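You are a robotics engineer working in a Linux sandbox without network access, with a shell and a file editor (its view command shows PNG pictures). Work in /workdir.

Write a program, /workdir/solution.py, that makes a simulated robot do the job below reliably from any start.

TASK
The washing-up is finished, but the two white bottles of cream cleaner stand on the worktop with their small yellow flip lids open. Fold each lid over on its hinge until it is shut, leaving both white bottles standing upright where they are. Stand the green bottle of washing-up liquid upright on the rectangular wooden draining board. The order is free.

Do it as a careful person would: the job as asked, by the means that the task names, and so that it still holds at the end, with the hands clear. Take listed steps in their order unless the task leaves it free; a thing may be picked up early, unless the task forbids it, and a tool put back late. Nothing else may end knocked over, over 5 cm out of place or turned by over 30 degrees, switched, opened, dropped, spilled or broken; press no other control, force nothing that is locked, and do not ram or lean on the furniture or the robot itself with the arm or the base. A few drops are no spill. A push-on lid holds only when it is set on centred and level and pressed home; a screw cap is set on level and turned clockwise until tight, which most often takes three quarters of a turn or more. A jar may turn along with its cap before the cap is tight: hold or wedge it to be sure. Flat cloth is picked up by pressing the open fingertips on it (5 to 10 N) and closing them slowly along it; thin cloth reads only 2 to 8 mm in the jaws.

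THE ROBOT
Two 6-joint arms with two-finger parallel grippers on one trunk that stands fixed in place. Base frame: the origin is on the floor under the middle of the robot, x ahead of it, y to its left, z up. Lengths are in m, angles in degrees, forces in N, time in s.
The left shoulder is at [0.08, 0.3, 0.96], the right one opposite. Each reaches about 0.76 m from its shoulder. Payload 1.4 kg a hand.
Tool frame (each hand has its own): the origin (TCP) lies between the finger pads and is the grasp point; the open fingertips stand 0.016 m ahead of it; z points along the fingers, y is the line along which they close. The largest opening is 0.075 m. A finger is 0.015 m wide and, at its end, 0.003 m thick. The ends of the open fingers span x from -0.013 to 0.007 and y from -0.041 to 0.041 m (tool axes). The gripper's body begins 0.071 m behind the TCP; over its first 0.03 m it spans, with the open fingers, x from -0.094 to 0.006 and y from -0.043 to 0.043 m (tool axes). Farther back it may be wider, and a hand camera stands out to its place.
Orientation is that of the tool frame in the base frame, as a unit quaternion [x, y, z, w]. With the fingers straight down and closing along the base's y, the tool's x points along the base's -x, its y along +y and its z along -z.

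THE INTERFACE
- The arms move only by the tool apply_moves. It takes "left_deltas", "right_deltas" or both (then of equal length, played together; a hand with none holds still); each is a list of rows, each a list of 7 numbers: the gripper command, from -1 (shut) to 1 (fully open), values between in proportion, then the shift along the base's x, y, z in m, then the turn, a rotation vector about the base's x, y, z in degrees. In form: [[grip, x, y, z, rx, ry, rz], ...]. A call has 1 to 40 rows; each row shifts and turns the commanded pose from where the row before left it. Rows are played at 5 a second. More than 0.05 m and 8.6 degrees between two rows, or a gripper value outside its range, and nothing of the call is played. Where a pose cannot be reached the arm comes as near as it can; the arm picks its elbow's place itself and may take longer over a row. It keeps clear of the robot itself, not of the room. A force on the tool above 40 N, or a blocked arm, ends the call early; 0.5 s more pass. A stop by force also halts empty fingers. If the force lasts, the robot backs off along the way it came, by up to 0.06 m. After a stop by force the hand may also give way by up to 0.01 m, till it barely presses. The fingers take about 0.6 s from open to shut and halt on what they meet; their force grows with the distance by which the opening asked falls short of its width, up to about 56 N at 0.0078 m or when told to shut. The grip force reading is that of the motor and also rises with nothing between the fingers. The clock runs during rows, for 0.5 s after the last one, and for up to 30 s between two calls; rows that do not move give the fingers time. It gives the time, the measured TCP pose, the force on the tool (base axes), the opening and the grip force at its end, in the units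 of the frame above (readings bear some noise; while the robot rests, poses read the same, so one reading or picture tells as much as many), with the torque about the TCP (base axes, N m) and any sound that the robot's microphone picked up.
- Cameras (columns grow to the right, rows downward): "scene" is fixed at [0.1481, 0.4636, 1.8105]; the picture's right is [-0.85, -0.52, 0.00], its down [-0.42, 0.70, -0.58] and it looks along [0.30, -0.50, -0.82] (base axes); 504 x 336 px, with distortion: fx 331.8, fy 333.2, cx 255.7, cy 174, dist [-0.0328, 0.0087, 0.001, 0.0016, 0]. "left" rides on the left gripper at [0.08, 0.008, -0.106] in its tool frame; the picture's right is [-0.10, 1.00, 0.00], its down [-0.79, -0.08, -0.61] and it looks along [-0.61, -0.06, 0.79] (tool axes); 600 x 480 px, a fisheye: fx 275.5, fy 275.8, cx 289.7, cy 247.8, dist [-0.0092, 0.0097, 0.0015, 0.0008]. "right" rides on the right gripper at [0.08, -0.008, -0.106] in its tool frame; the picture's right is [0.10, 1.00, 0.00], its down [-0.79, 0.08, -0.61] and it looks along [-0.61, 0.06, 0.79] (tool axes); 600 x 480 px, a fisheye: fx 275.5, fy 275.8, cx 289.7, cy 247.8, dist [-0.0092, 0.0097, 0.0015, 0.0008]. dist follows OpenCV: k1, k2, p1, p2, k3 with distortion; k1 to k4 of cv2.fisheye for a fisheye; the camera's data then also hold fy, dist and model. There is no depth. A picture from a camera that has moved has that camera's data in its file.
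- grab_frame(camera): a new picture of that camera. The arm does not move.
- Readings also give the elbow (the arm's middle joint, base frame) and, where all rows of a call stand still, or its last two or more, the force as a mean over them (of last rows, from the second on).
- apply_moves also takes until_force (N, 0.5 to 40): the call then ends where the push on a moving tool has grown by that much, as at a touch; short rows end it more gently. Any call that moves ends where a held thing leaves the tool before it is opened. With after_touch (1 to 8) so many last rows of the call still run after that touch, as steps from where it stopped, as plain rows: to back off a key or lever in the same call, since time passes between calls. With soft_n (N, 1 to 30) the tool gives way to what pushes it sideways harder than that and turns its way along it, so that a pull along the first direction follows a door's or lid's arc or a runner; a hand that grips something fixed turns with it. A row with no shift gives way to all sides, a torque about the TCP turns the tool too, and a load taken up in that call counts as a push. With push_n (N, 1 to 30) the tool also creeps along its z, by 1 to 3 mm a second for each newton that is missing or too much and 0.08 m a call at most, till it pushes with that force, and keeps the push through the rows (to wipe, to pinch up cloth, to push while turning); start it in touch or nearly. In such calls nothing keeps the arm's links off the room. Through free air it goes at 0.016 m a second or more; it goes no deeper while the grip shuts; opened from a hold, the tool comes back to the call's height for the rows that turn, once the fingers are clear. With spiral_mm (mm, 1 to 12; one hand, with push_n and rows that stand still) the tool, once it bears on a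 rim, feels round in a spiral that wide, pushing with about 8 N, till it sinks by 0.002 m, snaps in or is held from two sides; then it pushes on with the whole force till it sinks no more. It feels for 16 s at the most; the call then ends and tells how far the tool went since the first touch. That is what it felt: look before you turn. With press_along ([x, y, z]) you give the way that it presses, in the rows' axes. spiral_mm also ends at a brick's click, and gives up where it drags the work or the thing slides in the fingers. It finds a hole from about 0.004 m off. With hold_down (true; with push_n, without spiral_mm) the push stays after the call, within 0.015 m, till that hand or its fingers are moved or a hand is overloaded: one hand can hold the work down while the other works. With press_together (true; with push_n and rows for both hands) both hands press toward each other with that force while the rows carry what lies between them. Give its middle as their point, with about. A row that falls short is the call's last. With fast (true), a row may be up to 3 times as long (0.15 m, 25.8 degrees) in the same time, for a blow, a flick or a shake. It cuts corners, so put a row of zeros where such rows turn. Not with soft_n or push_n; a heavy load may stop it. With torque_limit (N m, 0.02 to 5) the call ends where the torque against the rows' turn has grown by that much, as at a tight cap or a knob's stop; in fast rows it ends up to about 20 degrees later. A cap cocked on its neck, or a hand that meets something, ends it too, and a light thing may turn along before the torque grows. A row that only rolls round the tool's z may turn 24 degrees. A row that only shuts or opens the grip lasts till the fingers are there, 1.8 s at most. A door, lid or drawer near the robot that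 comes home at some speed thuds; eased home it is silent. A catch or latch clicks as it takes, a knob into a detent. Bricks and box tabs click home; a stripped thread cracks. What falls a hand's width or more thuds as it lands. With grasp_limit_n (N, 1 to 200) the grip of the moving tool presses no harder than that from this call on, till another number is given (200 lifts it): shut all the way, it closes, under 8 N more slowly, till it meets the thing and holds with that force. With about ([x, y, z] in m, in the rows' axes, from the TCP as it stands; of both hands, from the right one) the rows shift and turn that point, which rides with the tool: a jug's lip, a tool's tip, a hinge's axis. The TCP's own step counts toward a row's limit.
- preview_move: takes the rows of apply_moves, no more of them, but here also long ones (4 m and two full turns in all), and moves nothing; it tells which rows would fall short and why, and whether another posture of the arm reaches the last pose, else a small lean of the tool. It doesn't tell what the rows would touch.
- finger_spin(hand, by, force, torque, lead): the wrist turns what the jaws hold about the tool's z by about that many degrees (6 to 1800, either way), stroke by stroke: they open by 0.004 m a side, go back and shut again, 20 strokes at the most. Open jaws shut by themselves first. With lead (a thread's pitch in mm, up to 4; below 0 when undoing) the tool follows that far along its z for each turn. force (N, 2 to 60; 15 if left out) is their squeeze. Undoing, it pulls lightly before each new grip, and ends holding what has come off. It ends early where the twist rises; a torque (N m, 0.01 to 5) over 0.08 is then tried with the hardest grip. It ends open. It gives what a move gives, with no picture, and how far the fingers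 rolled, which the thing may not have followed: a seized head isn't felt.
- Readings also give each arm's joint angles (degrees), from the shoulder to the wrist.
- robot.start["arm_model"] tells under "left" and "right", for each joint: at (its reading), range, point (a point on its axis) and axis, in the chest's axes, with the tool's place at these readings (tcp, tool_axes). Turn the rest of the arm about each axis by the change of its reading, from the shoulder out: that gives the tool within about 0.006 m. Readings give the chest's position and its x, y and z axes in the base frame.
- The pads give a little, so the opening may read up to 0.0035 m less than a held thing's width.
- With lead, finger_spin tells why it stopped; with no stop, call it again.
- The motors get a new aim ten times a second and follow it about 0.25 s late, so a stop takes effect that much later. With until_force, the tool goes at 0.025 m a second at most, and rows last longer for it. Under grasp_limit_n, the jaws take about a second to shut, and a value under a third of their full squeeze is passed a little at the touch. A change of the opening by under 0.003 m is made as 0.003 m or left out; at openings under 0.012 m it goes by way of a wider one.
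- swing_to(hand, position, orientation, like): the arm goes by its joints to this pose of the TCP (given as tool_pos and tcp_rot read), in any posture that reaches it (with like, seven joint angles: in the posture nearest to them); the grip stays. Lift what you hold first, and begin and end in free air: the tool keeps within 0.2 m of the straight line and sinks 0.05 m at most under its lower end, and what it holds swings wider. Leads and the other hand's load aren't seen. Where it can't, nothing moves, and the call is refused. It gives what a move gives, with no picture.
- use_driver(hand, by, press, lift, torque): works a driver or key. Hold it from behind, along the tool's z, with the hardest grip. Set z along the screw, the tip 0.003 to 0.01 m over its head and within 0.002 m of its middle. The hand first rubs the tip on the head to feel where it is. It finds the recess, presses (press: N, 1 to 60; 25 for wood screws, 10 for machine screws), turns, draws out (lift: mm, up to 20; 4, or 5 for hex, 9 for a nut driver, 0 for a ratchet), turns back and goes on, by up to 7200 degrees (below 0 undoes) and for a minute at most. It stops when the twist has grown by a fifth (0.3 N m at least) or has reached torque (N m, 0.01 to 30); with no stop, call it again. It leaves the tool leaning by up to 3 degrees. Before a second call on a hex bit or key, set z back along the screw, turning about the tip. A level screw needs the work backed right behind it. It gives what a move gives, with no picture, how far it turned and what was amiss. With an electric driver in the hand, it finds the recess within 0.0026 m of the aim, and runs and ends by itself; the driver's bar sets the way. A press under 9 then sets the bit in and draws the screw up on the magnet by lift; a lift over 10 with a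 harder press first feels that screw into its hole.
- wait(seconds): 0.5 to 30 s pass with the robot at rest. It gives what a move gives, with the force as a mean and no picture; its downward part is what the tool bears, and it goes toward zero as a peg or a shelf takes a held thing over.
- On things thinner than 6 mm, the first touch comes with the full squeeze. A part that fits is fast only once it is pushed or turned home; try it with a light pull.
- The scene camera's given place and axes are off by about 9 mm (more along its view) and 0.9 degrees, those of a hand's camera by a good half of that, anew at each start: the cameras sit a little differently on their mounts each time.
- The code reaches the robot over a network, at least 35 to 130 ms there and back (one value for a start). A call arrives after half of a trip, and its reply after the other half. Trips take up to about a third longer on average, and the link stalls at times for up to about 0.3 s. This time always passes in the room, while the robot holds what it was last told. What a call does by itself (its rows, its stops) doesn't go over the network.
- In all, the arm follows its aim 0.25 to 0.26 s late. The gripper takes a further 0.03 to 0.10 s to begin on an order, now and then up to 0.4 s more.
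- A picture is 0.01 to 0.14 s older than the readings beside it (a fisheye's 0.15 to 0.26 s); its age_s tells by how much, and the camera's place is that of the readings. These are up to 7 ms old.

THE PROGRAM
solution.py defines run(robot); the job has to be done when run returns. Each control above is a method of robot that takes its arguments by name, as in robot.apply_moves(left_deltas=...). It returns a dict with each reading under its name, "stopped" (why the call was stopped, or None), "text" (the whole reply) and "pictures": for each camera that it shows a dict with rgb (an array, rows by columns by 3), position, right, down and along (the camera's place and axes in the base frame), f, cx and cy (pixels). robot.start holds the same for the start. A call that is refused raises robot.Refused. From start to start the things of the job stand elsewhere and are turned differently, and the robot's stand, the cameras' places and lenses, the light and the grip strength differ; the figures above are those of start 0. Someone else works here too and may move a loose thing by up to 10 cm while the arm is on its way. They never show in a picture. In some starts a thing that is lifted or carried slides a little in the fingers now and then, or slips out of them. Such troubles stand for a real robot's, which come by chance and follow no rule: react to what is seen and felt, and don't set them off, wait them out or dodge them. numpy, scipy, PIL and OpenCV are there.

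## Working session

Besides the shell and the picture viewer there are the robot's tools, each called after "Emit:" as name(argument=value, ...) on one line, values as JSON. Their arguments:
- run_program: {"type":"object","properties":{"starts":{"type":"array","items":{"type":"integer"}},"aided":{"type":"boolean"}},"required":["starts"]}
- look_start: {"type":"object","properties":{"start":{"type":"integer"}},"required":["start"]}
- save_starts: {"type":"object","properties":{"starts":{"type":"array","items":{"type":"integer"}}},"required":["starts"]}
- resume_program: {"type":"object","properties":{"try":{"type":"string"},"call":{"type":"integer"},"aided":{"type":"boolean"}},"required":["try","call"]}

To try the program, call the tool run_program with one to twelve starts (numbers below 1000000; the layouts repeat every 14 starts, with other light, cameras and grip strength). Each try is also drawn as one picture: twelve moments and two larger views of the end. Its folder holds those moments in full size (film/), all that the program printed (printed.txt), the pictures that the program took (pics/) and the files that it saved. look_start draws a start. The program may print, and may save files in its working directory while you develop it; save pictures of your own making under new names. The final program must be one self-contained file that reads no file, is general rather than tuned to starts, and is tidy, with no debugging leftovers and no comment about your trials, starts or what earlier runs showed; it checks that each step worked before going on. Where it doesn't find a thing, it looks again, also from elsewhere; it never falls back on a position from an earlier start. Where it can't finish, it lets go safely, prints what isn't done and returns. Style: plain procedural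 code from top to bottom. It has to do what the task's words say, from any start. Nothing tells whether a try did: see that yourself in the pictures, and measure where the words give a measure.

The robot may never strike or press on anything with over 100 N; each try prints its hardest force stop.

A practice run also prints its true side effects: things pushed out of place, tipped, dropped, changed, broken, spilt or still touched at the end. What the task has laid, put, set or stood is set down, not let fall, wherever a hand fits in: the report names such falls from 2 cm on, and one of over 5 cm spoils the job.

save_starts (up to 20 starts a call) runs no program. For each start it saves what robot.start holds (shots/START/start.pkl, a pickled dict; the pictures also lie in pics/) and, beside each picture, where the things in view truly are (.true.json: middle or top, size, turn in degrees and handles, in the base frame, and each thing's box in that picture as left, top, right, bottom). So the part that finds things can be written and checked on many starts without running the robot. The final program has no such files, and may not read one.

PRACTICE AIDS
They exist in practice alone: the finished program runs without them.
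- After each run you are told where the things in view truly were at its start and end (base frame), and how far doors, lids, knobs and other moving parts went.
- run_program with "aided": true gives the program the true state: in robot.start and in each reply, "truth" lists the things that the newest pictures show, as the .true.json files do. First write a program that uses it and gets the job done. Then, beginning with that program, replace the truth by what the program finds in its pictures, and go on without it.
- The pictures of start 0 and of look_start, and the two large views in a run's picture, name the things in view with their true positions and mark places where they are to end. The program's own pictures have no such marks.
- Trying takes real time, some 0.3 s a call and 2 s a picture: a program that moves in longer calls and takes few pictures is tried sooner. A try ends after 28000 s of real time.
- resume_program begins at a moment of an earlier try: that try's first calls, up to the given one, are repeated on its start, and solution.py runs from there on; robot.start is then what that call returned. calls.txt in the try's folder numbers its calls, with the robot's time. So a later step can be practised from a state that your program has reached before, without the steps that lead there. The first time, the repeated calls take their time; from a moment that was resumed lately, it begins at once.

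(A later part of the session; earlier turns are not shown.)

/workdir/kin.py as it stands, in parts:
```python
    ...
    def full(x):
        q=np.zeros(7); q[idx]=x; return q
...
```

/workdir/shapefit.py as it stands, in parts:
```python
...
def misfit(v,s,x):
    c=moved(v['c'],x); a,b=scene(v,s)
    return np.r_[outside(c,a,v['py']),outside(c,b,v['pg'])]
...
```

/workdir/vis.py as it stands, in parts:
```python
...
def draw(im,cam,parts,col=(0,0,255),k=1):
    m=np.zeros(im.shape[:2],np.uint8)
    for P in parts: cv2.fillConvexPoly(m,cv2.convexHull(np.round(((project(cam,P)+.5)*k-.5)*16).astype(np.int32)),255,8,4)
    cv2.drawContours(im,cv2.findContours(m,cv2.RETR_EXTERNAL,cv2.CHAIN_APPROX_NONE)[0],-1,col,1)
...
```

View /workdir/tmp/m.png

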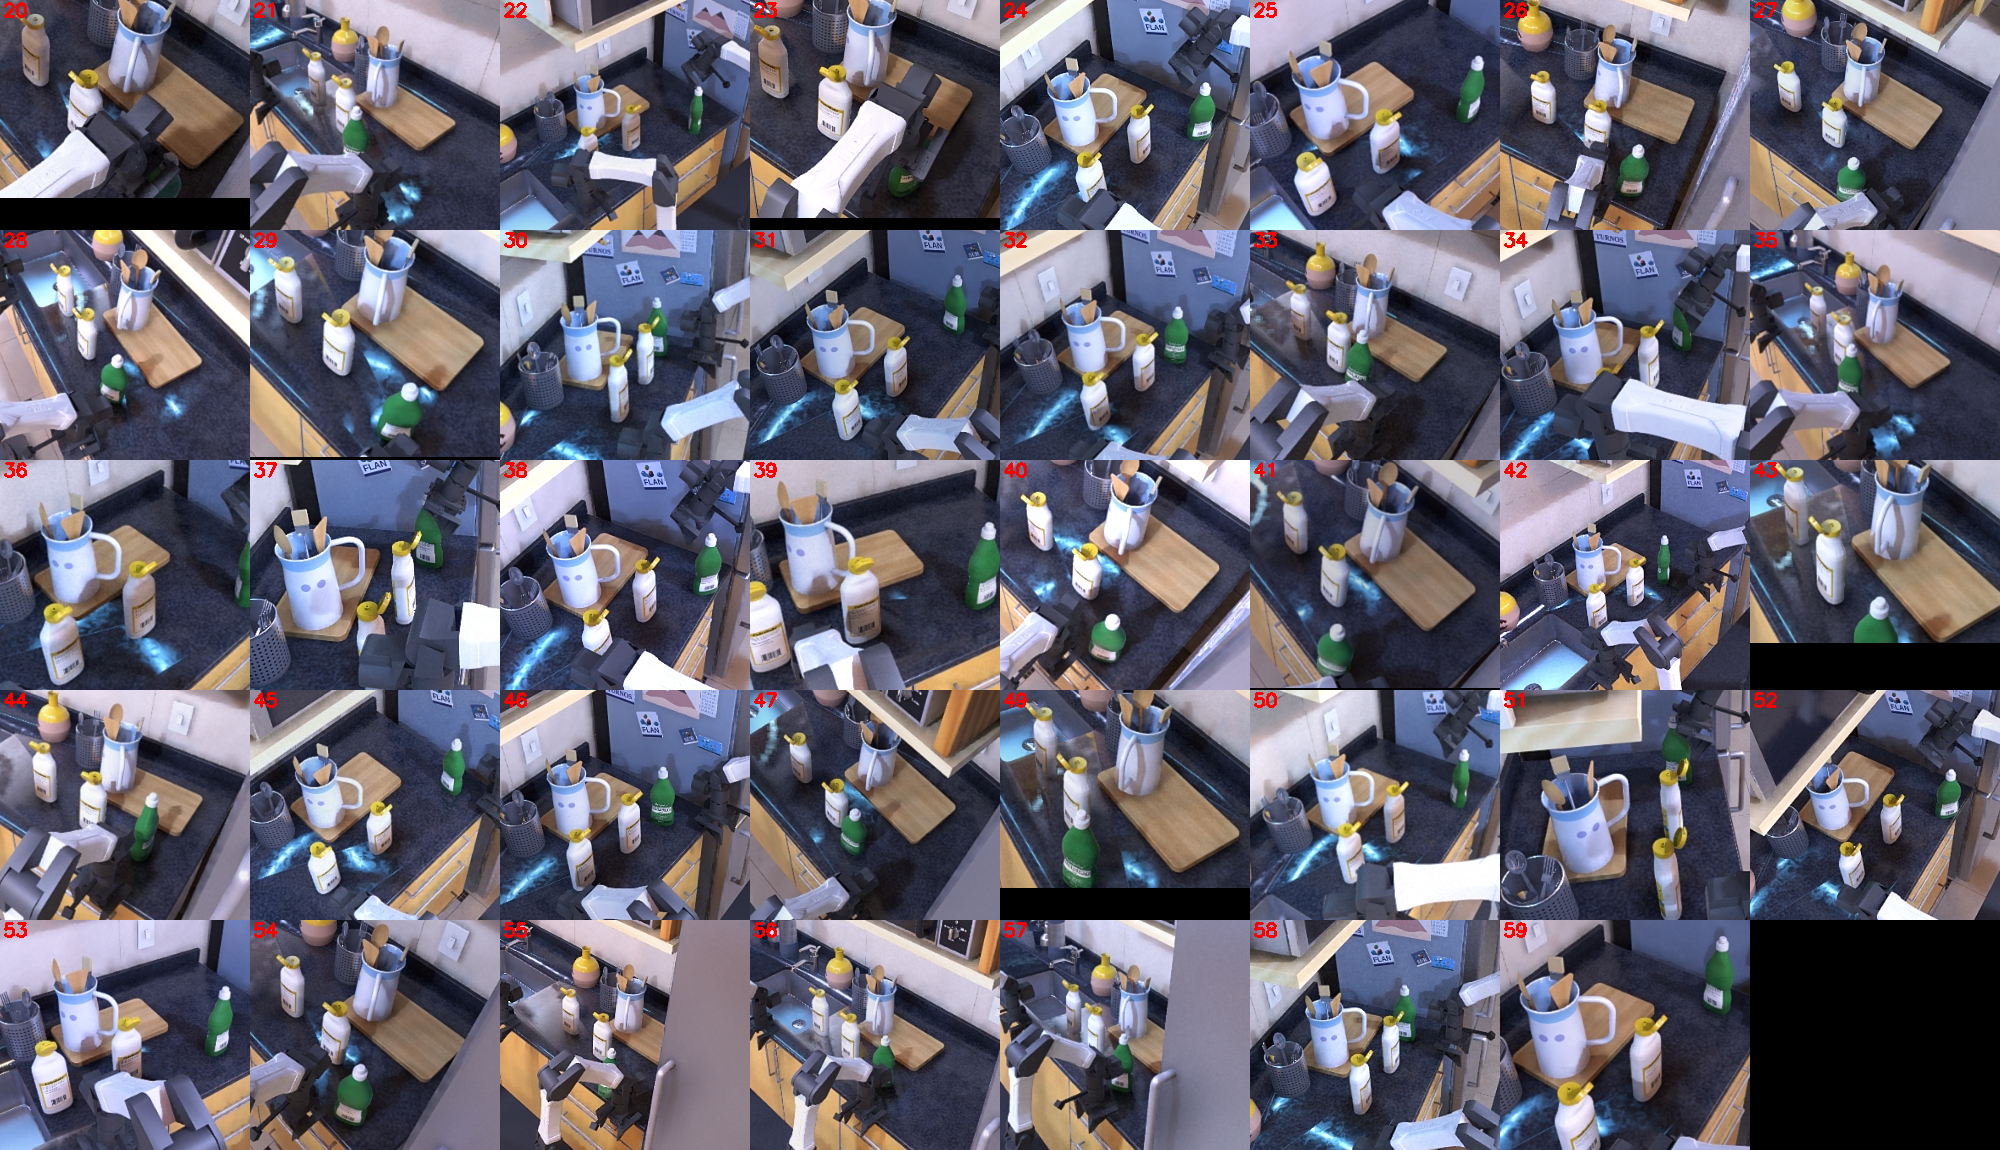

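```bash
cd /workdir
cat > p1.py <<'E'
"""Stands the washing-up liquid on the draining board and shuts the two flip lids."""
import cv2
import numpy as np
from scipy.ndimage import map_coordinates
from scipy.spatial import ConvexHull
from scipy.spatial.transform import Rotation

UP = np.array([0.0, 0.0, 1.0])
WORKTOP = 0.90
BOARD = np.array([0.34, 0.20, 0.02])

# A bottle's place is the middle of the top of its neck (green) or of its collar (white).
GREEN_HEIGHT = 0.196
WHITE_HEIGHT = 0.205
CAP_RADIUS = 0.0191
HINGE = np.array([-0.02, 0.0, 0.002])

# Sections through the green bottle: depth below its place, half width, half thickness.
GREEN_SECTIONS = np.array([
    [0.196, 0.0317, 0.0194], [0.193, 0.0382, 0.0244], [0.166, 0.0396, 0.0250],
    [0.146, 0.0373, 0.0213], [0.123, 0.0342, 0.0195], [0.096, 0.0392, 0.0249],
    [0.081, 0.0396, 0.0246], [0.066, 0.0377, 0.0240], [0.046, 0.0290, 0.0188],
    [0.026, 0.0199, 0.0162], [0.011, 0.0133, 0.0129], [0.000, 0.0116, 0.0120]])

# Outline of a finger as its hand's camera sees it, in tool axes from the pad's face.
FINGER = np.array([
    [-0.0395, 0.0, -0.03], [-0.0057, 0.0, 0.0175], [0.0069, 0.0, 0.016],
    [0.0069, 0.0024, 0.016], [0.0084, 0.0062, -0.0126], [0.0084, 0.0177, -0.04]])

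# What a bottle shows: (colour, present or not, weight, points). A point is given from the
# bottle's place as (toward the camera, sideways, up) and is mirrored to the other side.
GREEN_PATTERN = [
    ("green", True, 1.0, [(.012, 0, -.01), (.01, .006, -.015), (.012, .01, -.03),
                          (.012, .015, -.05), (.012, .019, -.07), (.02, 0, -.06)]),
    ("green", True, 0.5, [(.02, .01, -.188)]),
    ("green", False, 1.0, [(.015, 0, .007), (0, .024, 0), (0, .033, -.02), (0, .05, -.07)]),
    ("green", False, 0.5, [(.045, .01, -.205)])]
WHITE_PATTERN = [
    ("yellow", True, 1.0, [(.019, 0, -.007), (.016, .01, -.004), (.016, .01, -.01),
                           (.01, .016, -.007)]),
    ("pale", True, 1.0, [(.018, .005, -.02), (.016, .012, -.024), (.02, .01, -.035)]),
    ("yellow", False, 1.0, [(0, .025, -.009), (.018, .008, -.018), (0, .035, -.02)]),
    ("pale", True, 0.6, [(.02, .012, -.1), (.02, .012, -.15), (.022, .01, -.195)]),
    ("pale", False, 0.3, [(.04, .01, -.21)])]


# ---------------------------------------------------------------- pictures

def unit(vectors):
    return vectors / (np.linalg.norm(vectors, axis=-1, keepdims=True) + 1e-12)


def turn_by(vector):
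    """Rotation matrix of a rotation vector in degrees."""
    return Rotation.from_rotvec(vector, degrees=True).as_matrix()


def ramp(values, low, high):
    return np.clip((values - low) / (high - low), 0, 1)


def sample(image, pixels):
    """The image's values at the pixels; not a number outside it."""
    return map_coordinates(image, [pixels[..., 1], pixels[..., 0]], order=1, cval=np.nan)


def project(view, points):
    x, y, z = np.moveaxis((points - view["position"]) @ view["axes"].T, -1, 0)
    k = view["dist"]
    if view["model"] == "fisheye":
        radius = np.hypot(x, y) + 1e-12
        angle = np.arctan2(radius, z)
        scale = angle * np.polyval([k[3], k[2], k[1], k[0], 1], angle ** 2) / radius
    else:
        scale = np.polyval([k[1], k[0], 1], (x * x + y * y) / z ** 2) / z
    return np.stack([x * scale * view["f"] + view["cx"], y * scale * view["fy"] + view["cy"]], -1)


def view_of(picture):
    """A picture with its camera's axes and a map from 0 to 1 for each colour."""
    r, g, b = np.moveaxis(cv2.GaussianBlur(picture["rgb"].astype(np.float32), (0, 0), 0.8), 2, 0)
    top = np.maximum(r, np.maximum(g, b))
    green = ramp((g - np.maximum(r, b)) / (g + 12), 0.08, 0.20)
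    yellow = ramp((np.minimum(r, g) - b) / (top + 12), 0.26, 0.40)
    pale = ramp(top, 70, 110) * (1 - yellow) * (1 - green)
    wood = (ramp((r - b) / (r + 12), 0.22, 0.32) * ramp(g / (r + 1), 0.88, 0.82)
            * ramp((g - b) / (r + 12), 0.45, 0.35) * ramp(r, 45, 65))
    dark = ramp(top, 115, 85) * ramp((r - b) / (r + 12), 0.20, 0.10) * (1 - green)
    axes = np.array([picture["right"], picture["down"], picture["along"]])
    return dict(picture, axes=axes, green=green, yellow=yellow, pale=pale, wood=wood, dark=dark)


def solve(misfit, start, spread, widths):
    """Robust least squares that keeps near the start; widths are the inlier bands in turn."""
    start, spread = np.array(start, float), np.array(spread, float)
    values = start.copy()
    for width in np.repeat(widths, 2):
        errors = misfit(values)
        slopes = np.array([(misfit(values + d / 100) - errors) * 100 for d in np.diag(spread)])
        weights = 1 / (width + errors ** 2 / width) ** 2
        normal = (slopes * weights) @ slopes.T + np.eye(len(values))
        pull = (start - values) / spread - slopes @ (weights * errors)
        values += spread * np.linalg.solve(normal, pull)
    return values, misfit(values)


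def camera_mount(view, position, axes, opening):
    """Place and axes of a hand's camera in its tool frame, from the open fingers' outline."""
    origin, frame = (view["position"] - position) @ axes, view["axes"] @ axes
    points, ways = [], []
    for side in (1, -1):
        corners = FINGER * [1, side, 1] + [0, side * opening / 2, 0]
        for a, b, count in zip(corners, corners[1:], (14, 3, 2, 10, 12)):
            points += [a + (b - a) * (i + 0.5) / count for i in range(count)]
            ways += [side * (b - a)] * count
    points, ways = np.array(points), np.array(ways)
    grey = cv2.GaussianBlur(view["rgb"].max(2).astype(np.float32), (0, 0), 0.8)
    soft = cv2.GaussianBlur(np.sqrt(grey), (0, 0), 2)

    def camera(error):
        return dict(view, position=origin + error[:3] @ frame, axes=frame @ turn_by(error[3:]).T)

    def outline(error):
        trial = camera(error)
        pixels = project(trial, points)
        along = unit(project(trial, points + ways / 100) - pixels)
        return pixels, along[:, ::-1] * [1, -1]

    def contrast(error):
        pixels, out = outline(error)
        rise = sample(soft, pixels + 5 * out) - sample(soft, pixels - 5 * out)
        return np.nansum(np.minimum(rise, 3))

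    across, deep = np.linspace(-0.018, 0.018, 13), np.linspace(-0.042, 0.042, 15)
    error = max((np.array([x, y, z, 0, 0, 0]) for x in across for y in across for z in deep),
                key=contrast)
    for reach in (10, 6, 3):
        pixels, out = outline(error)
        steps = np.arange(-reach, reach, 0.1)[:, None, None]
        rise = np.nan_to_num(sample(grey, pixels + (steps + 1) * out)
                             - sample(grey, pixels + (steps - 1) * out))
        edges, clear = pixels + steps[rise.argmax(0), 0] * out, rise.max(0) > 8
        error, left = solve(lambda e: ((outline(e)[0] - edges) * out).sum(1)[clear], error,
                            [0.02, 0.02, 0.03, 0.2, 0.2, 0.2], (reach / 2, reach / 4))
    found = camera(error)
    return (found["position"], found["axes"]), np.sum(np.abs(left) < 1) / len(points)


# ---------------------------------------------------------------- finding things

def spot(view, pattern, middle, span):
    """The places within middle +- span where the view shows the pattern, the best first."""
    ranges = [np.arange(m - s, m + s + 1e-6, 0.004) for m, s in zip(middle, span)]
    places = np.stack(np.meshgrid(*ranges), -1).reshape(-1, 3)
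    places = places[sample(view[pattern[0][0]], project(view, places - 0.01 * UP)) > 0.5]
    toward = unit((view["position"] - places) * [1, 1, 0])
    frames = np.stack([toward, np.cross(UP, toward), np.tile(UP, (len(places), 1))], 1)
    scores = np.ones(len(places))
    for colour, present, weight, points in pattern:
        points = np.vstack([points, np.array(points) * [1, -1, 1]])
        shown = sample(view[colour], project(view, places[:, None] + points @ frames))
        agreement = np.nan_to_num(shown if present else 1 - shown, nan=0.6).mean(1)
        scores *= 1 - weight * (1 - agreement)
    found = []
    while len(places) and scores.max() > 0.35:
        best = places[scores.argmax()]
        ray = unit(best - view["position"])
        beside = np.linalg.norm(np.cross(places - best, ray), axis=1)
        alike = (beside < 0.03) & (scores > 0.9 * scores.max())
        found.append((places[alike].mean(0), scores.max()))
        places, scores = places[beside > 0.045], scores[beside > 0.045]
    return found


def edge_points(view, colour):
    """The rims of a colour's patches, to a fraction of a pixel."""
    mask = (view[colour] > 0.5).astype(np.uint8)
    rims = cv2.findContours(mask, cv2.RETR_EXTERNAL, cv2.CHAIN_APPROX_NONE)[0]
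    pixels = np.vstack(rims)[:, 0].astype(float)
    soft = cv2.GaussianBlur(mask.astype(np.float32), (0, 0), 1.5)
    out = unit(np.stack([sample(soft, pixels - d) - sample(soft, pixels + d) for d in np.eye(2)], 1))
    steps = np.arange(-3, 4.1, 0.5)
    lines = pixels + steps[:, None, None] * np.nan_to_num(out)
    shades = np.stack([sample(view["rgb"][..., i].astype(np.float32), lines) for i in range(3)], -1)
    change = shades[-1] - shades[0]
    passed = np.clip(((shades - shades[0]) * change).sum(2) / ((change ** 2).sum(1) + 1e-6), 0, 1)
    edges = pixels + (steps[-1] - 0.25 * (passed[1:] + passed[:-1]).sum(0))[:, None] * out
    return edges[np.isfinite(edges).all(1)]


def ring(a, b, height, x=0.0):
    angles = np.linspace(0, 2 * np.pi, 32, endpoint=False)
    return np.c_[x + a * np.cos(angles), b * np.sin(angles), np.full(32, height)]


def drum(radius, low, high, x=0.0):
    return np.vstack([ring(radius, radius, low, x), ring(radius, radius, high, x)])


def green_shape(values, from_above):
    """Convex pieces of the green body, and the white cap where it hides some of them."""
    rings = [ring(a, b, -depth) for depth, a, b in GREEN_SECTIONS]
    pieces = [np.vstack(rings[i:j + 1]) for i, j in ((0, 4), (4, 5), (5, 9), (9, 10), (10, 11))]
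    return pieces, [drum(0.0145, 0, 0.016)] if from_above else []


def cap_shape(values, from_above):
    """Collar and lid of a white bottle, and the neck where it hides some of them."""
    lid = drum(CAP_RADIUS, -0.0018, 0.0076, 0.0194) @ turn_by([0, -values[6], 0]).T + HINGE
    return [drum(CAP_RADIUS, -0.0139, -0.0006), lid], [] if from_above else [drum(0.0185, -0.04, -0.0139)]


def frame_of(values):
    """Axes of a fitted thing; its values are place, lean about x and y, heading, lid angle."""
    return turn_by([values[3], values[4], 0]) @ turn_by(values[5] * UP)


def outline_distance(view, shape, values, pixels):
    """How far the pixels lie outside what is visible of the shape."""
    frame = frame_of(values)

    def beyond(piece):
        sides = ConvexHull(project(view, values[:3] + piece @ frame.T)).equations
        return (pixels @ sides[:, :2].T + sides[:, 2]).max(1)

    pieces, covers = shape(values, view["position"][2] > values[2])
    distance = np.min([beyond(piece) for piece in pieces], 0)
    return np.max([distance] + [-beyond(cover) for cover in covers], 0)


def fit(view, colour, shape, start, spread):
    """Fits the shape to a colour's outline; gives its values and the length that agrees (m)."""
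    start = np.array(start, float)
    pixel = np.linalg.norm(start[:3] - view["position"]) / view["f"]
    edges = edge_points(view, colour)
    edges = edges[np.abs(outline_distance(view, shape, start, edges)) < 0.012 / pixel]
    values, left = solve(lambda v: outline_distance(view, shape, v, edges), start, spread,
                         np.maximum(np.array([0.006, 0.003, 0.0015, 0.0007, 0.0004]) / pixel, 0.7))
    pixel = np.linalg.norm(values[:3] - view["position"]) / view["f"]
    return values, np.sum(np.abs(left) < 1.5) * pixel


def find_green(view, middle, span):
    """Place, lean and heading of the green bottle, or None."""
    for place, _ in spot(view, GREEN_PATTERN, middle, span)[:1]:
        spread = [0.02, 0.02, span[2] / 3 + 0.001, 3, 3, 40]
        values, length = max((fit(view, "green", green_shape, [*place, 0, 0, heading], spread)
                              for heading in (30, 90, 150)), key=lambda result: result[1])
        if length > 0.12:
            return values, length
    return None


def find_cap(view, middle, span, heading, angles):
    """Place, lean, heading and lid angle of a white bottle's cap, or None."""
    for place, _ in spot(view, WHITE_PATTERN, middle, span)[:1]:
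        spread = [0.01, 0.01, 0.01, 3, 3, 5, 20]
        values, length = max((fit(view, "yellow", cap_shape, [*place, 0, 0, heading, angle], spread)
                              for angle in angles), key=lambda result: result[1])
        if length > 0.06:
            return values, length
    return None
E
cat > t8.py <<'E'
from p1 import *
import pickle,time,sys
np.set_printoptions(precision=3,suppress=True,linewidth=170)
def load(run,name,mounts=None):
    d=pickle.load(open(f'/workdir/runs/{run}/{name}.pkl','rb')); v=view_of(d['pic'])
    if v['model']=='fisheye':
        h=min(('left','right'),key=lambda h:np.linalg.norm(np.array(d['r'][h+'_tool_pos'])-v['position']))
        v['p']=np.array(d['r'][h+'_tool_pos']); v['R']=Rotation.from_quat(d['r'][h+'_tcp_rot']).as_matrix()
        if mounts: v['position']=v['p']+v['R']@mounts[h][0]; v['axes']=mounts[h][1]@v['R'].T
    return v,d['truth']
def truths(s):
    import json
    T={}
    for k in (s%14,s%14+14,s%14+28):
        for t in json.load(open(f'shots/{k}/pics/000_scene.true.json'))['things']:
            T.setdefault(t['name'],set()).add(tuple(t['centre']))
    return np.array(list(T['washing-up liquid'])[0]),np.array(sorted(T['cream cleaner'],key=lambda c:c[1])),np.array(list(T['draining board'])[0])
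if __name__=='__main__':
  old=pickle.load(open('mounts.pkl','rb')); M={}
  for s in (1,3,4,6,7,8,10,11,12,13):
    run=f'004_start{s}'; m={}
    for h,n in(('right','homeR'),('left','homeL')):
        v,_=load(run,n); t=time.time(); m[h],q=camera_mount(v,v['p'],v['R'],0.075); print(s,h,m[h][0]*1000,round(q,2),round(time.time()-t,1),end=' | ')
    print(); M[s]=m
    G,W,B=truths(s); G[2]=0.9+GREEN_HEIGHT; W[:,2]=1.105
    for n in('scene','homeR','homeL','b0','g0','g1'):
        v,_=load(run,n,m); t=time.time()
        g=find_green(v,[0.5,-0.1,0.9+GREEN_HEIGHT],[0.2,0.5,0 if n=='scene' else 0.06]); t1=time.time()-t
        ws=spot(v,WHITE_PATTERN,[0.52,0,1.105],[0.2,0.55,0 if n=='scene' else 0.06])
        print('  ',n,'green',None if g is None else (np.round((g[0][:3]-G)*1000),np.round(g[0][3:5],1),round(g[1],2)),'%.1fs'%t1,'white',' '.join('%s %.2f'%(np.round((p-W[np.argmin(np.linalg.norm(W-p,axis=1))])*1000).astype(int),sc) for p,sc in ws[:4]))
  pickle.dump(M,open('mounts2.pkl','wb'))
E
python3 t8.py | sed 's/array//g; s/np.float64//g; s/  */ /g'
```

```text
1 right [ 88.313 -1.839 -113.487] 0.94 0.3 | 1 left [ 80.835 5.857 -110.7 ] 0.94 0.3 | 
 scene green None 0.0s white [ 5 15 0] 0.76 [ 7 22 0] 0.70
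 homeR green (([ 1., 8., -19.]), ([-1.4, 1.1]), (0.31)) 0.4s white [ 66 60 -40] 0.74 [ 60 100 -50] 0.74 [-50 -89 -53] 0.48 [166 280 -56] 0.35
 homeL green (([ 10., -12., -69.]), ([-0.5, 2.8]), (0.36)) 0.3s white [-18 9 -47] 0.96 [-15 18 -49] 0.88 [-146 159 -35] 0.65
 b0 green (([ 0., 1., -10.]), ([-0.6, -3.8]), (0.26)) 0.3s white [ -7 4 -17] 0.93 [ -4 24 -31] 0.80 [-69 10 24] 0.43
 g0 green (([143., 18., -23.]), ([-2.2, -0. ]), (0.16)) 0.3s white [ 73 131 -39] 0.79 [ 48 50 -27] 0.74 [155 326 -27] 0.51 [-40 43 -56] 0.50
 g1 green (([133., 10., 19.]), ([-0.9, -1.4]), (0.15)) 0.3s white [ 75 142 -30] 0.88 [ 44 45 -20] 0.86 [169 71 29] 0.68 [113 306 -2] 0.50
3 right [ 83.287 -9.561 -104.231] 0.9 0.3 | 3 left [ 77.408 5.873 -104.683] 0.91 0.3 | 
 scene green (([16., 11., -0.]), ([-2.8, -1.7]), (0.21)) 0.2s white [20 6 0] 0.78 [20 4 0] 0.55
 homeR green (([26., 1., 3.]), ([0.6, 5.1]), (0.34)) 0.4s white [63 40 13] 0.77 [100 105 18] 0.72 [-18 32 -4] 0.62 [104 -53 30] 0.39
 homeL green (([-21., 14., -56.]), ([5.5, 2.5]), (0.37)) 0.3s white [ 3 0 -19] 0.94 [-12 5 -32] 0.93 [-152 96 -4] 0.58
 b0 green (([2., 2., 5.]), ([ 2. , -2.6]), (0.24)) 0.3s white [20 13 9] 0.92 [41 46 9] 0.78 [111 257 -3] 0.41 [144 69 -38] 0.35
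 g0 green (([ 56., 11., -14.]), ([-1.3, 12.5]), (0.26)) 0.3s white [49 48 16] 0.76 [104 162 26] 0.70 [157 80 49] 0.51 [-68 -88 -52] 0.43
 g1 green (([125., 18., 35.]), ([3.6, 4.2]), (0.13)) 0.3s white [ 60 -56 42] 0.86 [ 80 191 48] 0.70 [156 -29 -50] 0.56 [ 4 -79 59] 0.42
4 right [ 79.27 -8.918 -109.919] 0.95 0.3 | 4 left [ 86.162 10.981 -109.179] 0.95 0.3 | 
 scene green (([-22., -1., -0.]), ([-0.1, -0.1]), (0.29)) 0.2s white [-16 -7 0] 0.83 [-18 -7 0] 0.75
 homeR green (([2., 5., 7.]), ([-1.2, -2.4]), (0.34)) 0.3s white [14 16 2] 0.82 [ 97 123 -17] 0.70 [ 76 6 -48] 0.69 [-95 -49 -52] 0.42
 homeL green (([13., -3., 40.]), ([ 2.2, -0.9]), (0.43)) 0.4s white [ 6 1 36] 0.91 [-138 178 11] 0.59 [ -9 8 -49] 0.53 [ 17 5 -59] 0.50
 b0 green (([-4., -2., 12.]), ([-1.3, -4.1]), (0.27)) 0.3s white [22 17 -6] 0.94 [10 22 -7] 0.89 [154 114 -56] 0.55 [162 49 -46] 0.38
 g0 green (([7., 3., 6.]), ([-1.5, -0.4]), (0.29)) 0.4s white [ 24 -73 -42] 0.83 [18 21 0] 0.79 [35 65 -4] 0.77 [-77 -54 -58] 0.53
 g1 green (([134., 35., 45.]), ([-0.5, 0. ]), (0.16)) 0.3s white [37 84 5] 0.90 [76 91 20] 0.75 [104 310 46] 0.59 [ 79 -30 56] 0.53
6 right [ 77.22 -11.374 -106.949] 0.88 0.3 | 6 left [ 72.96 10.861 -101.154] 0.93 0.3 | 
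 scene green (([-15., 11., 0.]), ([-0.7, 0.2]), (0.27)) 0.2s white [-11 4 0] 0.83 [-10 5 0] 0.76 [179 249 0] 0.48
 homeR green (([200., -13., -21.]), ([ 2.7, -2.4]), (0.19)) 0.3s white [13 19 7] 0.81 [ 70 100 -2] 0.72 [ 88 22 -38] 0.61 [-58 -15 -58] 0.40
 homeL green (([ 21., -21., 1.]), ([ 1.8, -0.8]), (0.18)) 0.3s white [14 -5 17] 0.98 [13 -7 14] 0.83 [ 212 -311 15] 0.52 [-72 205 8] 0.51
 b0 green (([30., 6., -7.]), ([1. , 3.8]), (0.18)) 0.3s white [17 18 -2] 0.98 [ 6 24 -2] 0.83 [170 136 -58] 0.49 [189 85 -51] 0.37
 g0 green (([ 51., 13., -17.]), ([-0.8, 4.3]), (0.22)) 0.3s white [12 17 4] 0.80 [ 21 -72 -40] 0.76 [48 86 0] 0.72 [-78 -51 -58] 0.50
 g1 green (([118., -2., 38.]), ([4.2, 1.1]), (0.14)) 0.3s white [141 16 33] 0.84 [97 14 60] 0.67
7 right [ 71.882 -4.881 -100.132] 0.98 0.3 | 7 left [ 80.142 5.095 -110.019] 0.98 0.3 | 
 scene green (([12., 7., 0.]), ([ 0.3, -0.3]), (0.26)) 0.2s white [20 22 0] 0.70 [19 13 0] 0.63
 homeR green (([ -2., 7., -22.]), ([-3.1, 4.3]), (0.35)) 0.3s white [ 25 71 -50] 0.74 [ 47 58 -44] 0.70 [-39 72 -52] 0.55 [126 268 -58] 0.41
 homeL green (([-22., -5., -33.]), ([ 4.3, -0.9]), (0.41)) 0.3s white [ 12 -17 -1] 0.95 [-15 -13 -17] 0.86 [-125 123 3] 0.71
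 b0 green (([ 15., 4., -23.]), ([ 3. , -6.9]), (0.15)) 0.3s white [-28 -14 -8] 0.83 [-15 9 -29] 0.82 [-76 4 27] 0.43
 g0 green None 0.3s white [ 41 81 -36] 0.77 [ 56 54 -27] 0.70 [-29 54 -55] 0.54 [154 316 -30] 0.47
 g1 green None 0.3s white [ 63 56 -15] 0.88 [ 43 75 -28] 0.77 [116 284 -1] 0.55 [117 -20 16] 0.48
8 right [ 75.429 -3.102 -105.033] 1.0 0.3 | 8 left [ 77.695 5.938 -98.855] 0.96 0.3 | 
 scene green (([ 2., -32., 0.]), ([-0.3, 1.2]), (0.33)) 0.2s white [ 14 -19 0] 0.71 [ 11 -26 0] 0.54
 homeR green (([ 1., -7., -2.]), ([ 2.7, -4. ]), (0.27)) 0.4s white [77 59 0] 0.78 [112 75 -11] 0.64 [ 47 -104 -29] 0.50 [-75 -80 -55] 0.40
 homeL green (([-1., -3., 10.]), ([ 0.9, -1.4]), (0.24)) 0.3s white [10 -4 21] 0.96 [ 8 -7 18] 0.92 [-140 89 10] 0.66 [-38 -10 -53] 0.49
 b0 green (([-1., -4., -4.]), ([ 2.1, -2.5]), (0.22)) 0.3s white [26 2 -6] 0.90 [49 30 -8] 0.82
 g0 green (([ 85., 14., -11.]), ([ 2.8, -3.7]), (0.19)) 0.3s white [55 38 3] 0.75 [119 85 -5] 0.71 [-100 -101 -58] 0.44 [147 229 26] 0.37
 g1 green None 0.3s white [30 14 12] 0.80 [58 46 10] 0.79 [156 38 58] 0.48 [134 263 60] 0.45
10 right [ 75.005 -10.267 -100.808] 0.89 0.3 | 10 left [ 75.033 2.508 -102.063] 1.0 0.3 | 
 scene green (([13., 1., 0.]), ([-3.1, -1.5]), (0.26)) 0.2s white [16 -1 0] 0.83 [16 -3 0] 0.80
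 homeR green (([ 6., -4., 0.]), ([ 0.5, -1. ]), (0.27)) 0.3s white [18 0 3] 0.80 [98 82 -4] 0.74 [ -2 -91 -23] 0.66
 homeL green (([ 100., -180., -1.]), ([ 2., -3.]), (0.18)) 0.3s white [ 2 -5 20] 0.90 [-188 161 16] 0.52
 b0 green (([ 8., -2., -1.]), ([ 0.6, -2.9]), (0.22)) 0.3s white [16 1 3] 0.93 [32 14 -1] 0.92 [106 -11 -23] 0.56
 g0 green (([ 5., -3., 0.]), ([ 0.6, -0.4]), (0.29)) 0.3s white [95 83 4] 0.77 [ 42 -57 -46] 0.64 [108 57 0] 0.61 [148 197 28] 0.42
 g1 green (([153., 44., 36.]), ([-5. , -1.4]), (0.14)) 0.3s white [35 30 13] 0.77 [53 33 12] 0.74 [ 29 -85 -58] 0.56 [153 258 60] 0.50
11 right [ 77.017 -9.241 -93.331] 0.95 0.2 | 11 left [ 81.523 6.518 -111.448] 0.94 0.2 | 
 scene green (([ 3., -1., 0.]), ([ 0.3, -0.4]), (0.26)) 0.2s white [ 4 -5 0] 0.70 [ 6 -1 0] 0.59
 homeR green (([14., -6., 7.]), ([-0.6, 2.6]), (0.35)) 0.3s white [97 81 1] 0.71 [130 149 2] 0.67 [ 84 152 27] 0.39
 homeL green (([-11., 10., -18.]), ([-3.3, -0.6]), (0.39)) 0.3s white [ 4 -4 -19] 0.90 [ 19 -1 -22] 0.86 [-164 35 -10] 0.67 [-163 -28 -45] 0.40
 b0 green (([7., 1., 0.]), ([ 1.4, -4. ]), (0.22)) 0.3s white [27 17 0] 0.84 [ 90 125 -16] 0.68 [159 -51 -24] 0.45 [ 78 187 0] 0.41
 g0 green (([154., 57., 0.]), ([ 0.2, -3.6]), (0.13)) 0.3s white [ 82 -76 9] 0.69 [104 164 16] 0.67 [149 89 38] 0.51 [ 69 182 40] 0.37
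 g1 green None 0.2s white [ 40 -104 28] 0.74 [ 71 142 35] 0.70 [113 -99 -56] 0.44 [ 5 -86 53] 0.41
12 right [ 82.732 -9.167 -102.17 ] 0.98 0.2 | 12 left [ 74.666 5.239 -98.907] 0.94 0.2 | 
 scene green (([-4., -7., 0.]), ([ 0.3, -3. ]), (0.26)) 0.2s white [ 2 -7 0] 0.57 [-4 -7 0] 0.50
 homeR green (([ 52., -21., -22.]), ([ 0.8, -8.8]), (0.16)) 0.2s white [ 8 -13 -15] 0.84 [ 26 -7 -16] 0.80 [-90 105 -60] 0.40
 homeL green None 0.1s white [ 7 -3 13] 0.96 [ 7 -5 12] 0.93 [-93 240 1] 0.50 [ 169 -272 17] 0.40
 b0 green (([ -5., -4., -10.]), ([ 0.9, -1.4]), (0.21)) 0.3s white [ 4 -7 -12] 0.92 [-48 -62 11] 0.67 [116 18 -46] 0.57
 g0 green None 0.3s white [ 20 -4 -13] 0.80 [ 36 3 -12] 0.74 [-127 -56 -60] 0.38 [-110 76 -59] 0.38
 g1 green None 0.2s white [85 76 8] 0.90 [18 0 -8] 0.84 [141 201 45] 0.51 [162 71 -48] 0.35
13 right [ 75.416 -7.098 -108.798] 0.98 0.2 | 13 left [ 83.813 10.373 -105.694] 0.9 0.2 | 
 scene green (([-10., 3., 0.]), ([-0.3, 0.2]), (0.2)) 0.2s white [-8 -5 0] 0.92 [-6 -5 0] 0.72
 homeR green (([10., -4., -9.]), ([-0.8, 3.3]), (0.26)) 0.3s white [ 21 2 -18] 0.79 [-50 -62 -8] 0.69 [ 12 -50 -48] 0.47 [-106 -49 -60] 0.38
 homeL green (([ 164., -282., -61.]), ([-1.1, 1.9]), (0.14)) 0.2s white [21 -9 18] 0.80 [17 -9 32] 0.79 [-192 207 8] 0.49 [-42 22 -55] 0.45
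 b0 green (([ 13., -3., -16.]), ([-0. , -7.2]), (0.17)) 0.3s white [ 9 -1 -16] 0.81 [-151 20 49] 0.75 [111 19 -54] 0.53
 g0 green (([205., 13., -35.]), ([-2.8, -2.1]), (0.13)) 0.3s white [ 19 1 -20] 0.77 [104 85 -30] 0.58 [-142 -71 -60] 0.44 [-34 -89 -60] 0.41
 g1 green None 0.3s white [ 0 -7 -16] 0.81 [110 111 -9] 0.75 [161 228 22] 0.46 [154 71 -60] 0.41
```

```bash
cd /workdir && python3 - <<'E'
s=open('p1.py').read()
a=s.index('# What a bottle shows'); b=s.index('# ---------------------------------------------------------------- pictures')
s=s[:a]+'''# What a white bottle shows: (colour, present or not, weight, points). A point is given from
# the bottle's place as (toward the camera, sideways, up) and is mirrored to the other side.
COLLAR = [
    ("yellow", True, 1.0, [(.018, .004, -.004), (.018, .004, -.011),
                           (.012, .015, -.004), (.012, .015, -.011)]),
    ("yellow", False, 1.0, [(0, .023, -.005), (0, .023, -.011), (0, .028, -.011)]),
    ("pale", True, 1.0, [(.018, .004, -.019), (.013, .012, -.021), (.02, .008, -.03)])]
BODY = [
    ("pale", True, 0.8, [(.02, .012, -.05), (.02, .012, -.1), (.02, .012, -.14)]),
    ("pale", True, 0.5, [(.022, .01, -.196)]),
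    ("pale", False, 0.3, [(.045, .01, -.21)])]


'''+s[b:]
a=s.index('def spot('); b=s.index('def edge_points(')
s=s[:a]+'''def grid(middle, span, step):
    ranges = [np.arange(m - s, m + s + 1e-6, step) for m, s in zip(middle, span)]
    return np.stack(np.meshgrid(*ranges, indexing="ij"), -1)


def likeness(view, pattern, places):
    """How well, from 0 to 1, the view shows the pattern at each of the places."""
    likely = sample(view["yellow"], project(view, places - 0.007 * UP)) > 0.5
    toward = unit((view["position"] - places[likely]) * [1, 1, 0])
    frames = np.stack([toward, np.cross(UP, toward), np.tile(UP, (len(toward), 1))], 1)
    scores = likely.astype(float)
    for colour, present, weight, points in pattern:
        points = np.vstack([points, np.array(points) * [1, -1, 1]])
        shown = sample(view[colour], project(view, places[likely][:, None] + points @ frames))
        agreement = np.nan_to_num(shown if present else 1 - shown, nan=0.6).mean(1)
        scores[likely] *= 1 - weight * (1 - agreement)
    return scores


'''+s[b:]
s=s.replace('''def edge_points(view, colour):
    """The rims of a colour's patches, to a fraction of a pixel."""
    mask = (view[colour] > 0.5).astype(np.uint8)
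''','''def edge_points(view, mask):
    """The rims of a mask's patches, to a fraction of a pixel."""
    mask = mask.astype(np.uint8)
''')
a=s.index('def fit(')
s=s[:a]+'''def fit(view, edges, shape, start, spread, slack):
    """Fits the shape to edge points up to slack (m) off; also gives the length that agrees."""
    start = np.array(start, float)
    pixel = np.linalg.norm(start[:3] - view["position"]) / view["f"]
    edges = edges[np.abs(outline_distance(view, shape, start, edges)) < 2 * slack / pixel]
    widths = np.geomspace(slack / pixel, 0.8, 5)
    values, left = solve(lambda v: outline_distance(view, shape, v, edges), start, spread, widths)
    pixel = np.linalg.norm(values[:3] - view["position"]) / view["f"]
    return values, np.sum(np.abs(left) < 1.5) * pixel


def find_green(view, near=None):
    """Place, lean and heading of the green bottle, or None; near is where it was last seen."""
    mask = view["green"] > 0.5
    count, labels, stats, _ = cv2.connectedComponentsWithStats(mask.astype(np.uint8))
    if count < 2 or stats[1:, 4].max() < 100:
        return None
    patch = labels == 1 + stats[1:, 4].argmax()
    if near is None:
        places = grid([0.55, -0.1, WORKTOP + GREEN_HEIGHT], [0.3, 0.6, 0], 0.005).reshape(-1, 3)
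    else:
        places = grid(near, [0.06, 0.06, 0.04], 0.005).reshape(-1, 3)
    spine = project(view, places[:, None] - np.outer(np.linspace(0, 0.19, 12), UP))
    core = cv2.distanceTransform(patch.astype(np.uint8), cv2.DIST_L2, 3)
    place = places[np.nansum(sample(core, spine), 1).argmax()]
    spread = [0.03, 0.03, 0.03 if view["model"] == "fisheye" else 0.003, 3, 3, 40]
    edges = edge_points(view, mask)
    values, length = max((fit(view, edges, green_shape, [*place, 0, 0, heading], spread, 0.02)
                          for heading in (30, 90, 150)), key=lambda result: result[1])
    return (values, length) if length > 0.1 else None


def find_cap(view, near, span, heading, angles):
    """Place, lean, heading and lid angle of a white bottle's cap, or None."""
    places = grid(near, span, 0.003).reshape(-1, 3)
    scores = likeness(view, COLLAR, places)
    if scores.max() < 0.4:
        return None
    best = places[scores.argmax()]
    beside = np.linalg.norm(np.cross(places - best, unit(best - view["position"])), axis=1)
    place = places[(beside < 0.01) & (scores > 0.9 * scores.max())].mean(0)
    edges, spread = edge_points(view, view["yellow"] > 0.5), [0.015, 0.015, 0.015, 3, 3, 5, 20]
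    values, length = max((fit(view, edges, cap_shape, [*place, 0, 0, heading, angle], spread, 0.004)
                          for angle in angles), key=lambda result: result[1])
    return (values, length, scores.max()) if length > 0.06 else None
'''
open('p1.py','w').write(s)
E
cat > t9.py <<'E'
from t8 import *
from vis import draw
M=pickle.load(open('mounts2.pkl','rb')); ims=[]
def crop(v,shape,x,size,k=1):
    im=v['rgb'][:,:,::-1].copy(); k=3; im=cv2.resize(im,None,fx=k,fy=k,interpolation=cv2.INTER_CUBIC)
    P=[x[:3]+p@frame_of(x).T for p in shape(x,True)[0]]; draw(im,v,P,k=k)
    uv=project(v,np.vstack(P))*k; c=((uv.min(0)+uv.max(0))/2).astype(int); r=int((uv.max(0)-uv.min(0)).max()*0.6)
    im=cv2.copyMakeBorder(im,r,r,r,r,0)[max(c[1],0):c[1]+2*r,max(c[0],0):c[0]+2*r]
    im=cv2.resize(im,(size,size),interpolation=cv2.INTER_AREA)
    return im[::-1,::-1].copy() if v['model']=='fisheye' else im
if __name__=='__main__':
  for s in (1,3,4,6,7,8,10,11,12,13):
    run=f'004_start{s}'; G,W,B=truths(s); G[2]=0.9+GREEN_HEIGHT; last=None; out=str(s)
    for n in('scene','homeL','homeR','b0','g0','g1'):
        v,_=load(run,n,M[s]); t=time.time()
        g=find_green(v,last if n in('g0','g1') else None)
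        if g: last=g[0][:3]
        out+=' | %s %s'%(n,None if g is None else '%s %s %.2f'%(np.round((g[0][:3]-G)*1000).astype(int),np.round(g[0][3:5]).astype(int),g[1]))
        ims.append(crop(v,green_shape,g[0],160) if g else np.zeros((160,160,3),np.uint8))
    print(out,'%.1f'%(time.time()-t))
  cv2.imwrite('tmp/m.png',np.vstack([np.hstack(ims[i:i+12]) for i in range(0,60,12)]))
E
python3 t9.py | sed 's/  */ /g; s/\[ /[/g'
```

```text
1 | scene [4 4 0] [1 -1] 0.28 | homeL [-17 36 -43] [-2 4] 0.22 | homeR [125 13 2] [0 -1] 0.15 | b0 [20 2 -20] [0 -3] 0.20 | g0 [12 -1 -21] [0 1] 0.26 | g1 [14 -3 -12] [-2 3] 0.15 0.2
3 | scene [18 11 -1] [-3 -3] 0.29 | homeL [11 -34 4] [1 0] 0.20 | homeR [26 1 3] [0 5] 0.34 | b0 [55 7 -19] [3 -2] 0.16 | g0 [43 9 -9] [0 8] 0.30 | g1 [33 6 5] [5 3] 0.13 0.2
4 | scene [-7 -52 0] [1 -1] 0.15 | homeL [311 -341 -8] [2 0] 0.24 | homeR [228 53 -11] [-3 1] 0.23 | b0 [83 18 -30] [-2 -2] 0.18 | g0 [22 6 -2] [-2 1] 0.28 | g1 [15 4 6] [-4 3] 0.20 0.2
6 | scene [-2 -34 -1] [0 -1] 0.14 | homeL [9 -1 8] [-2 3] 0.18 | homeR [30 14 -5] [1 1] 0.25 | b0 [97 5 -37] [3 -1] 0.16 | g0 [69 15 -24] [-3 11] 0.21 | g1 [20 -1 5] [6 -2] 0.14 0.2
7 | scene [12 7 1] [1 -1] 0.27 | homeL [-33 8 -26] [2 -3] 0.38 | homeR [141 83 -46] [-1 -2] 0.17 | b0 [14 4 -23] [3 -7] 0.15 | g0 [75 34 -13] [-1 2] 0.21 | g1 None 0.2
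8 | scene [2 -32 1] [0 1] 0.33 | homeL [180 -344 -6] [4 -3] 0.19 | homeR [134 34 -12] [3 0] 0.15 | b0 [20 1 -14] [5 -9] 0.18 | g0 [6 -6 -6] [2 1] 0.32 | g1 [4 -2 -3] [1 -3] 0.14 0.2
10 | scene [44 -90 0] [1 0] 0.15 | homeL [208 -371 -15] [1 0] 0.15 | homeR [134 33 -16] [-3 0] 0.15 | b0 [27 4 -11] [0 -3] 0.20 | g0 [3 -3 4] [0 0] 0.25 | g1 [7 -1 -1] [3 -4] 0.15 0.2
11 | scene [3 0 1] [0 -1] 0.26 | homeL [141 -171 -32] [1 0] 0.22 | homeR [219 72 -3] [1 2] 0.16 | b0 None | g0 [171 64 1] [-2 2] 0.12 | g1 [180 65 6] [-3 1] 0.10 0.2
12 | scene [-5 -9 1] [1 -3] 0.30 | homeL None | homeR [144 -34 -26] [0 -2] 0.15 | b0 [35 -8 -31] [2 -7] 0.14 | g0 [17 -6 -9] [1 -1] 0.23 | g1 [18 -4 -8] [3 3] 0.21 0.2
13 | scene [-11 2 0] [-1 -1] 0.22 | homeL [57 -102 9] [-1 4] 0.17 | homeR [135 0 -30] [4 1] 0.15 | b0 [23 -1 -21] [1 -9] 0.17 | g0 [19 -4 -16] [0 5] 0.29 | g1 [17 0 -8] [-1 -1] 0.17 0.2
```

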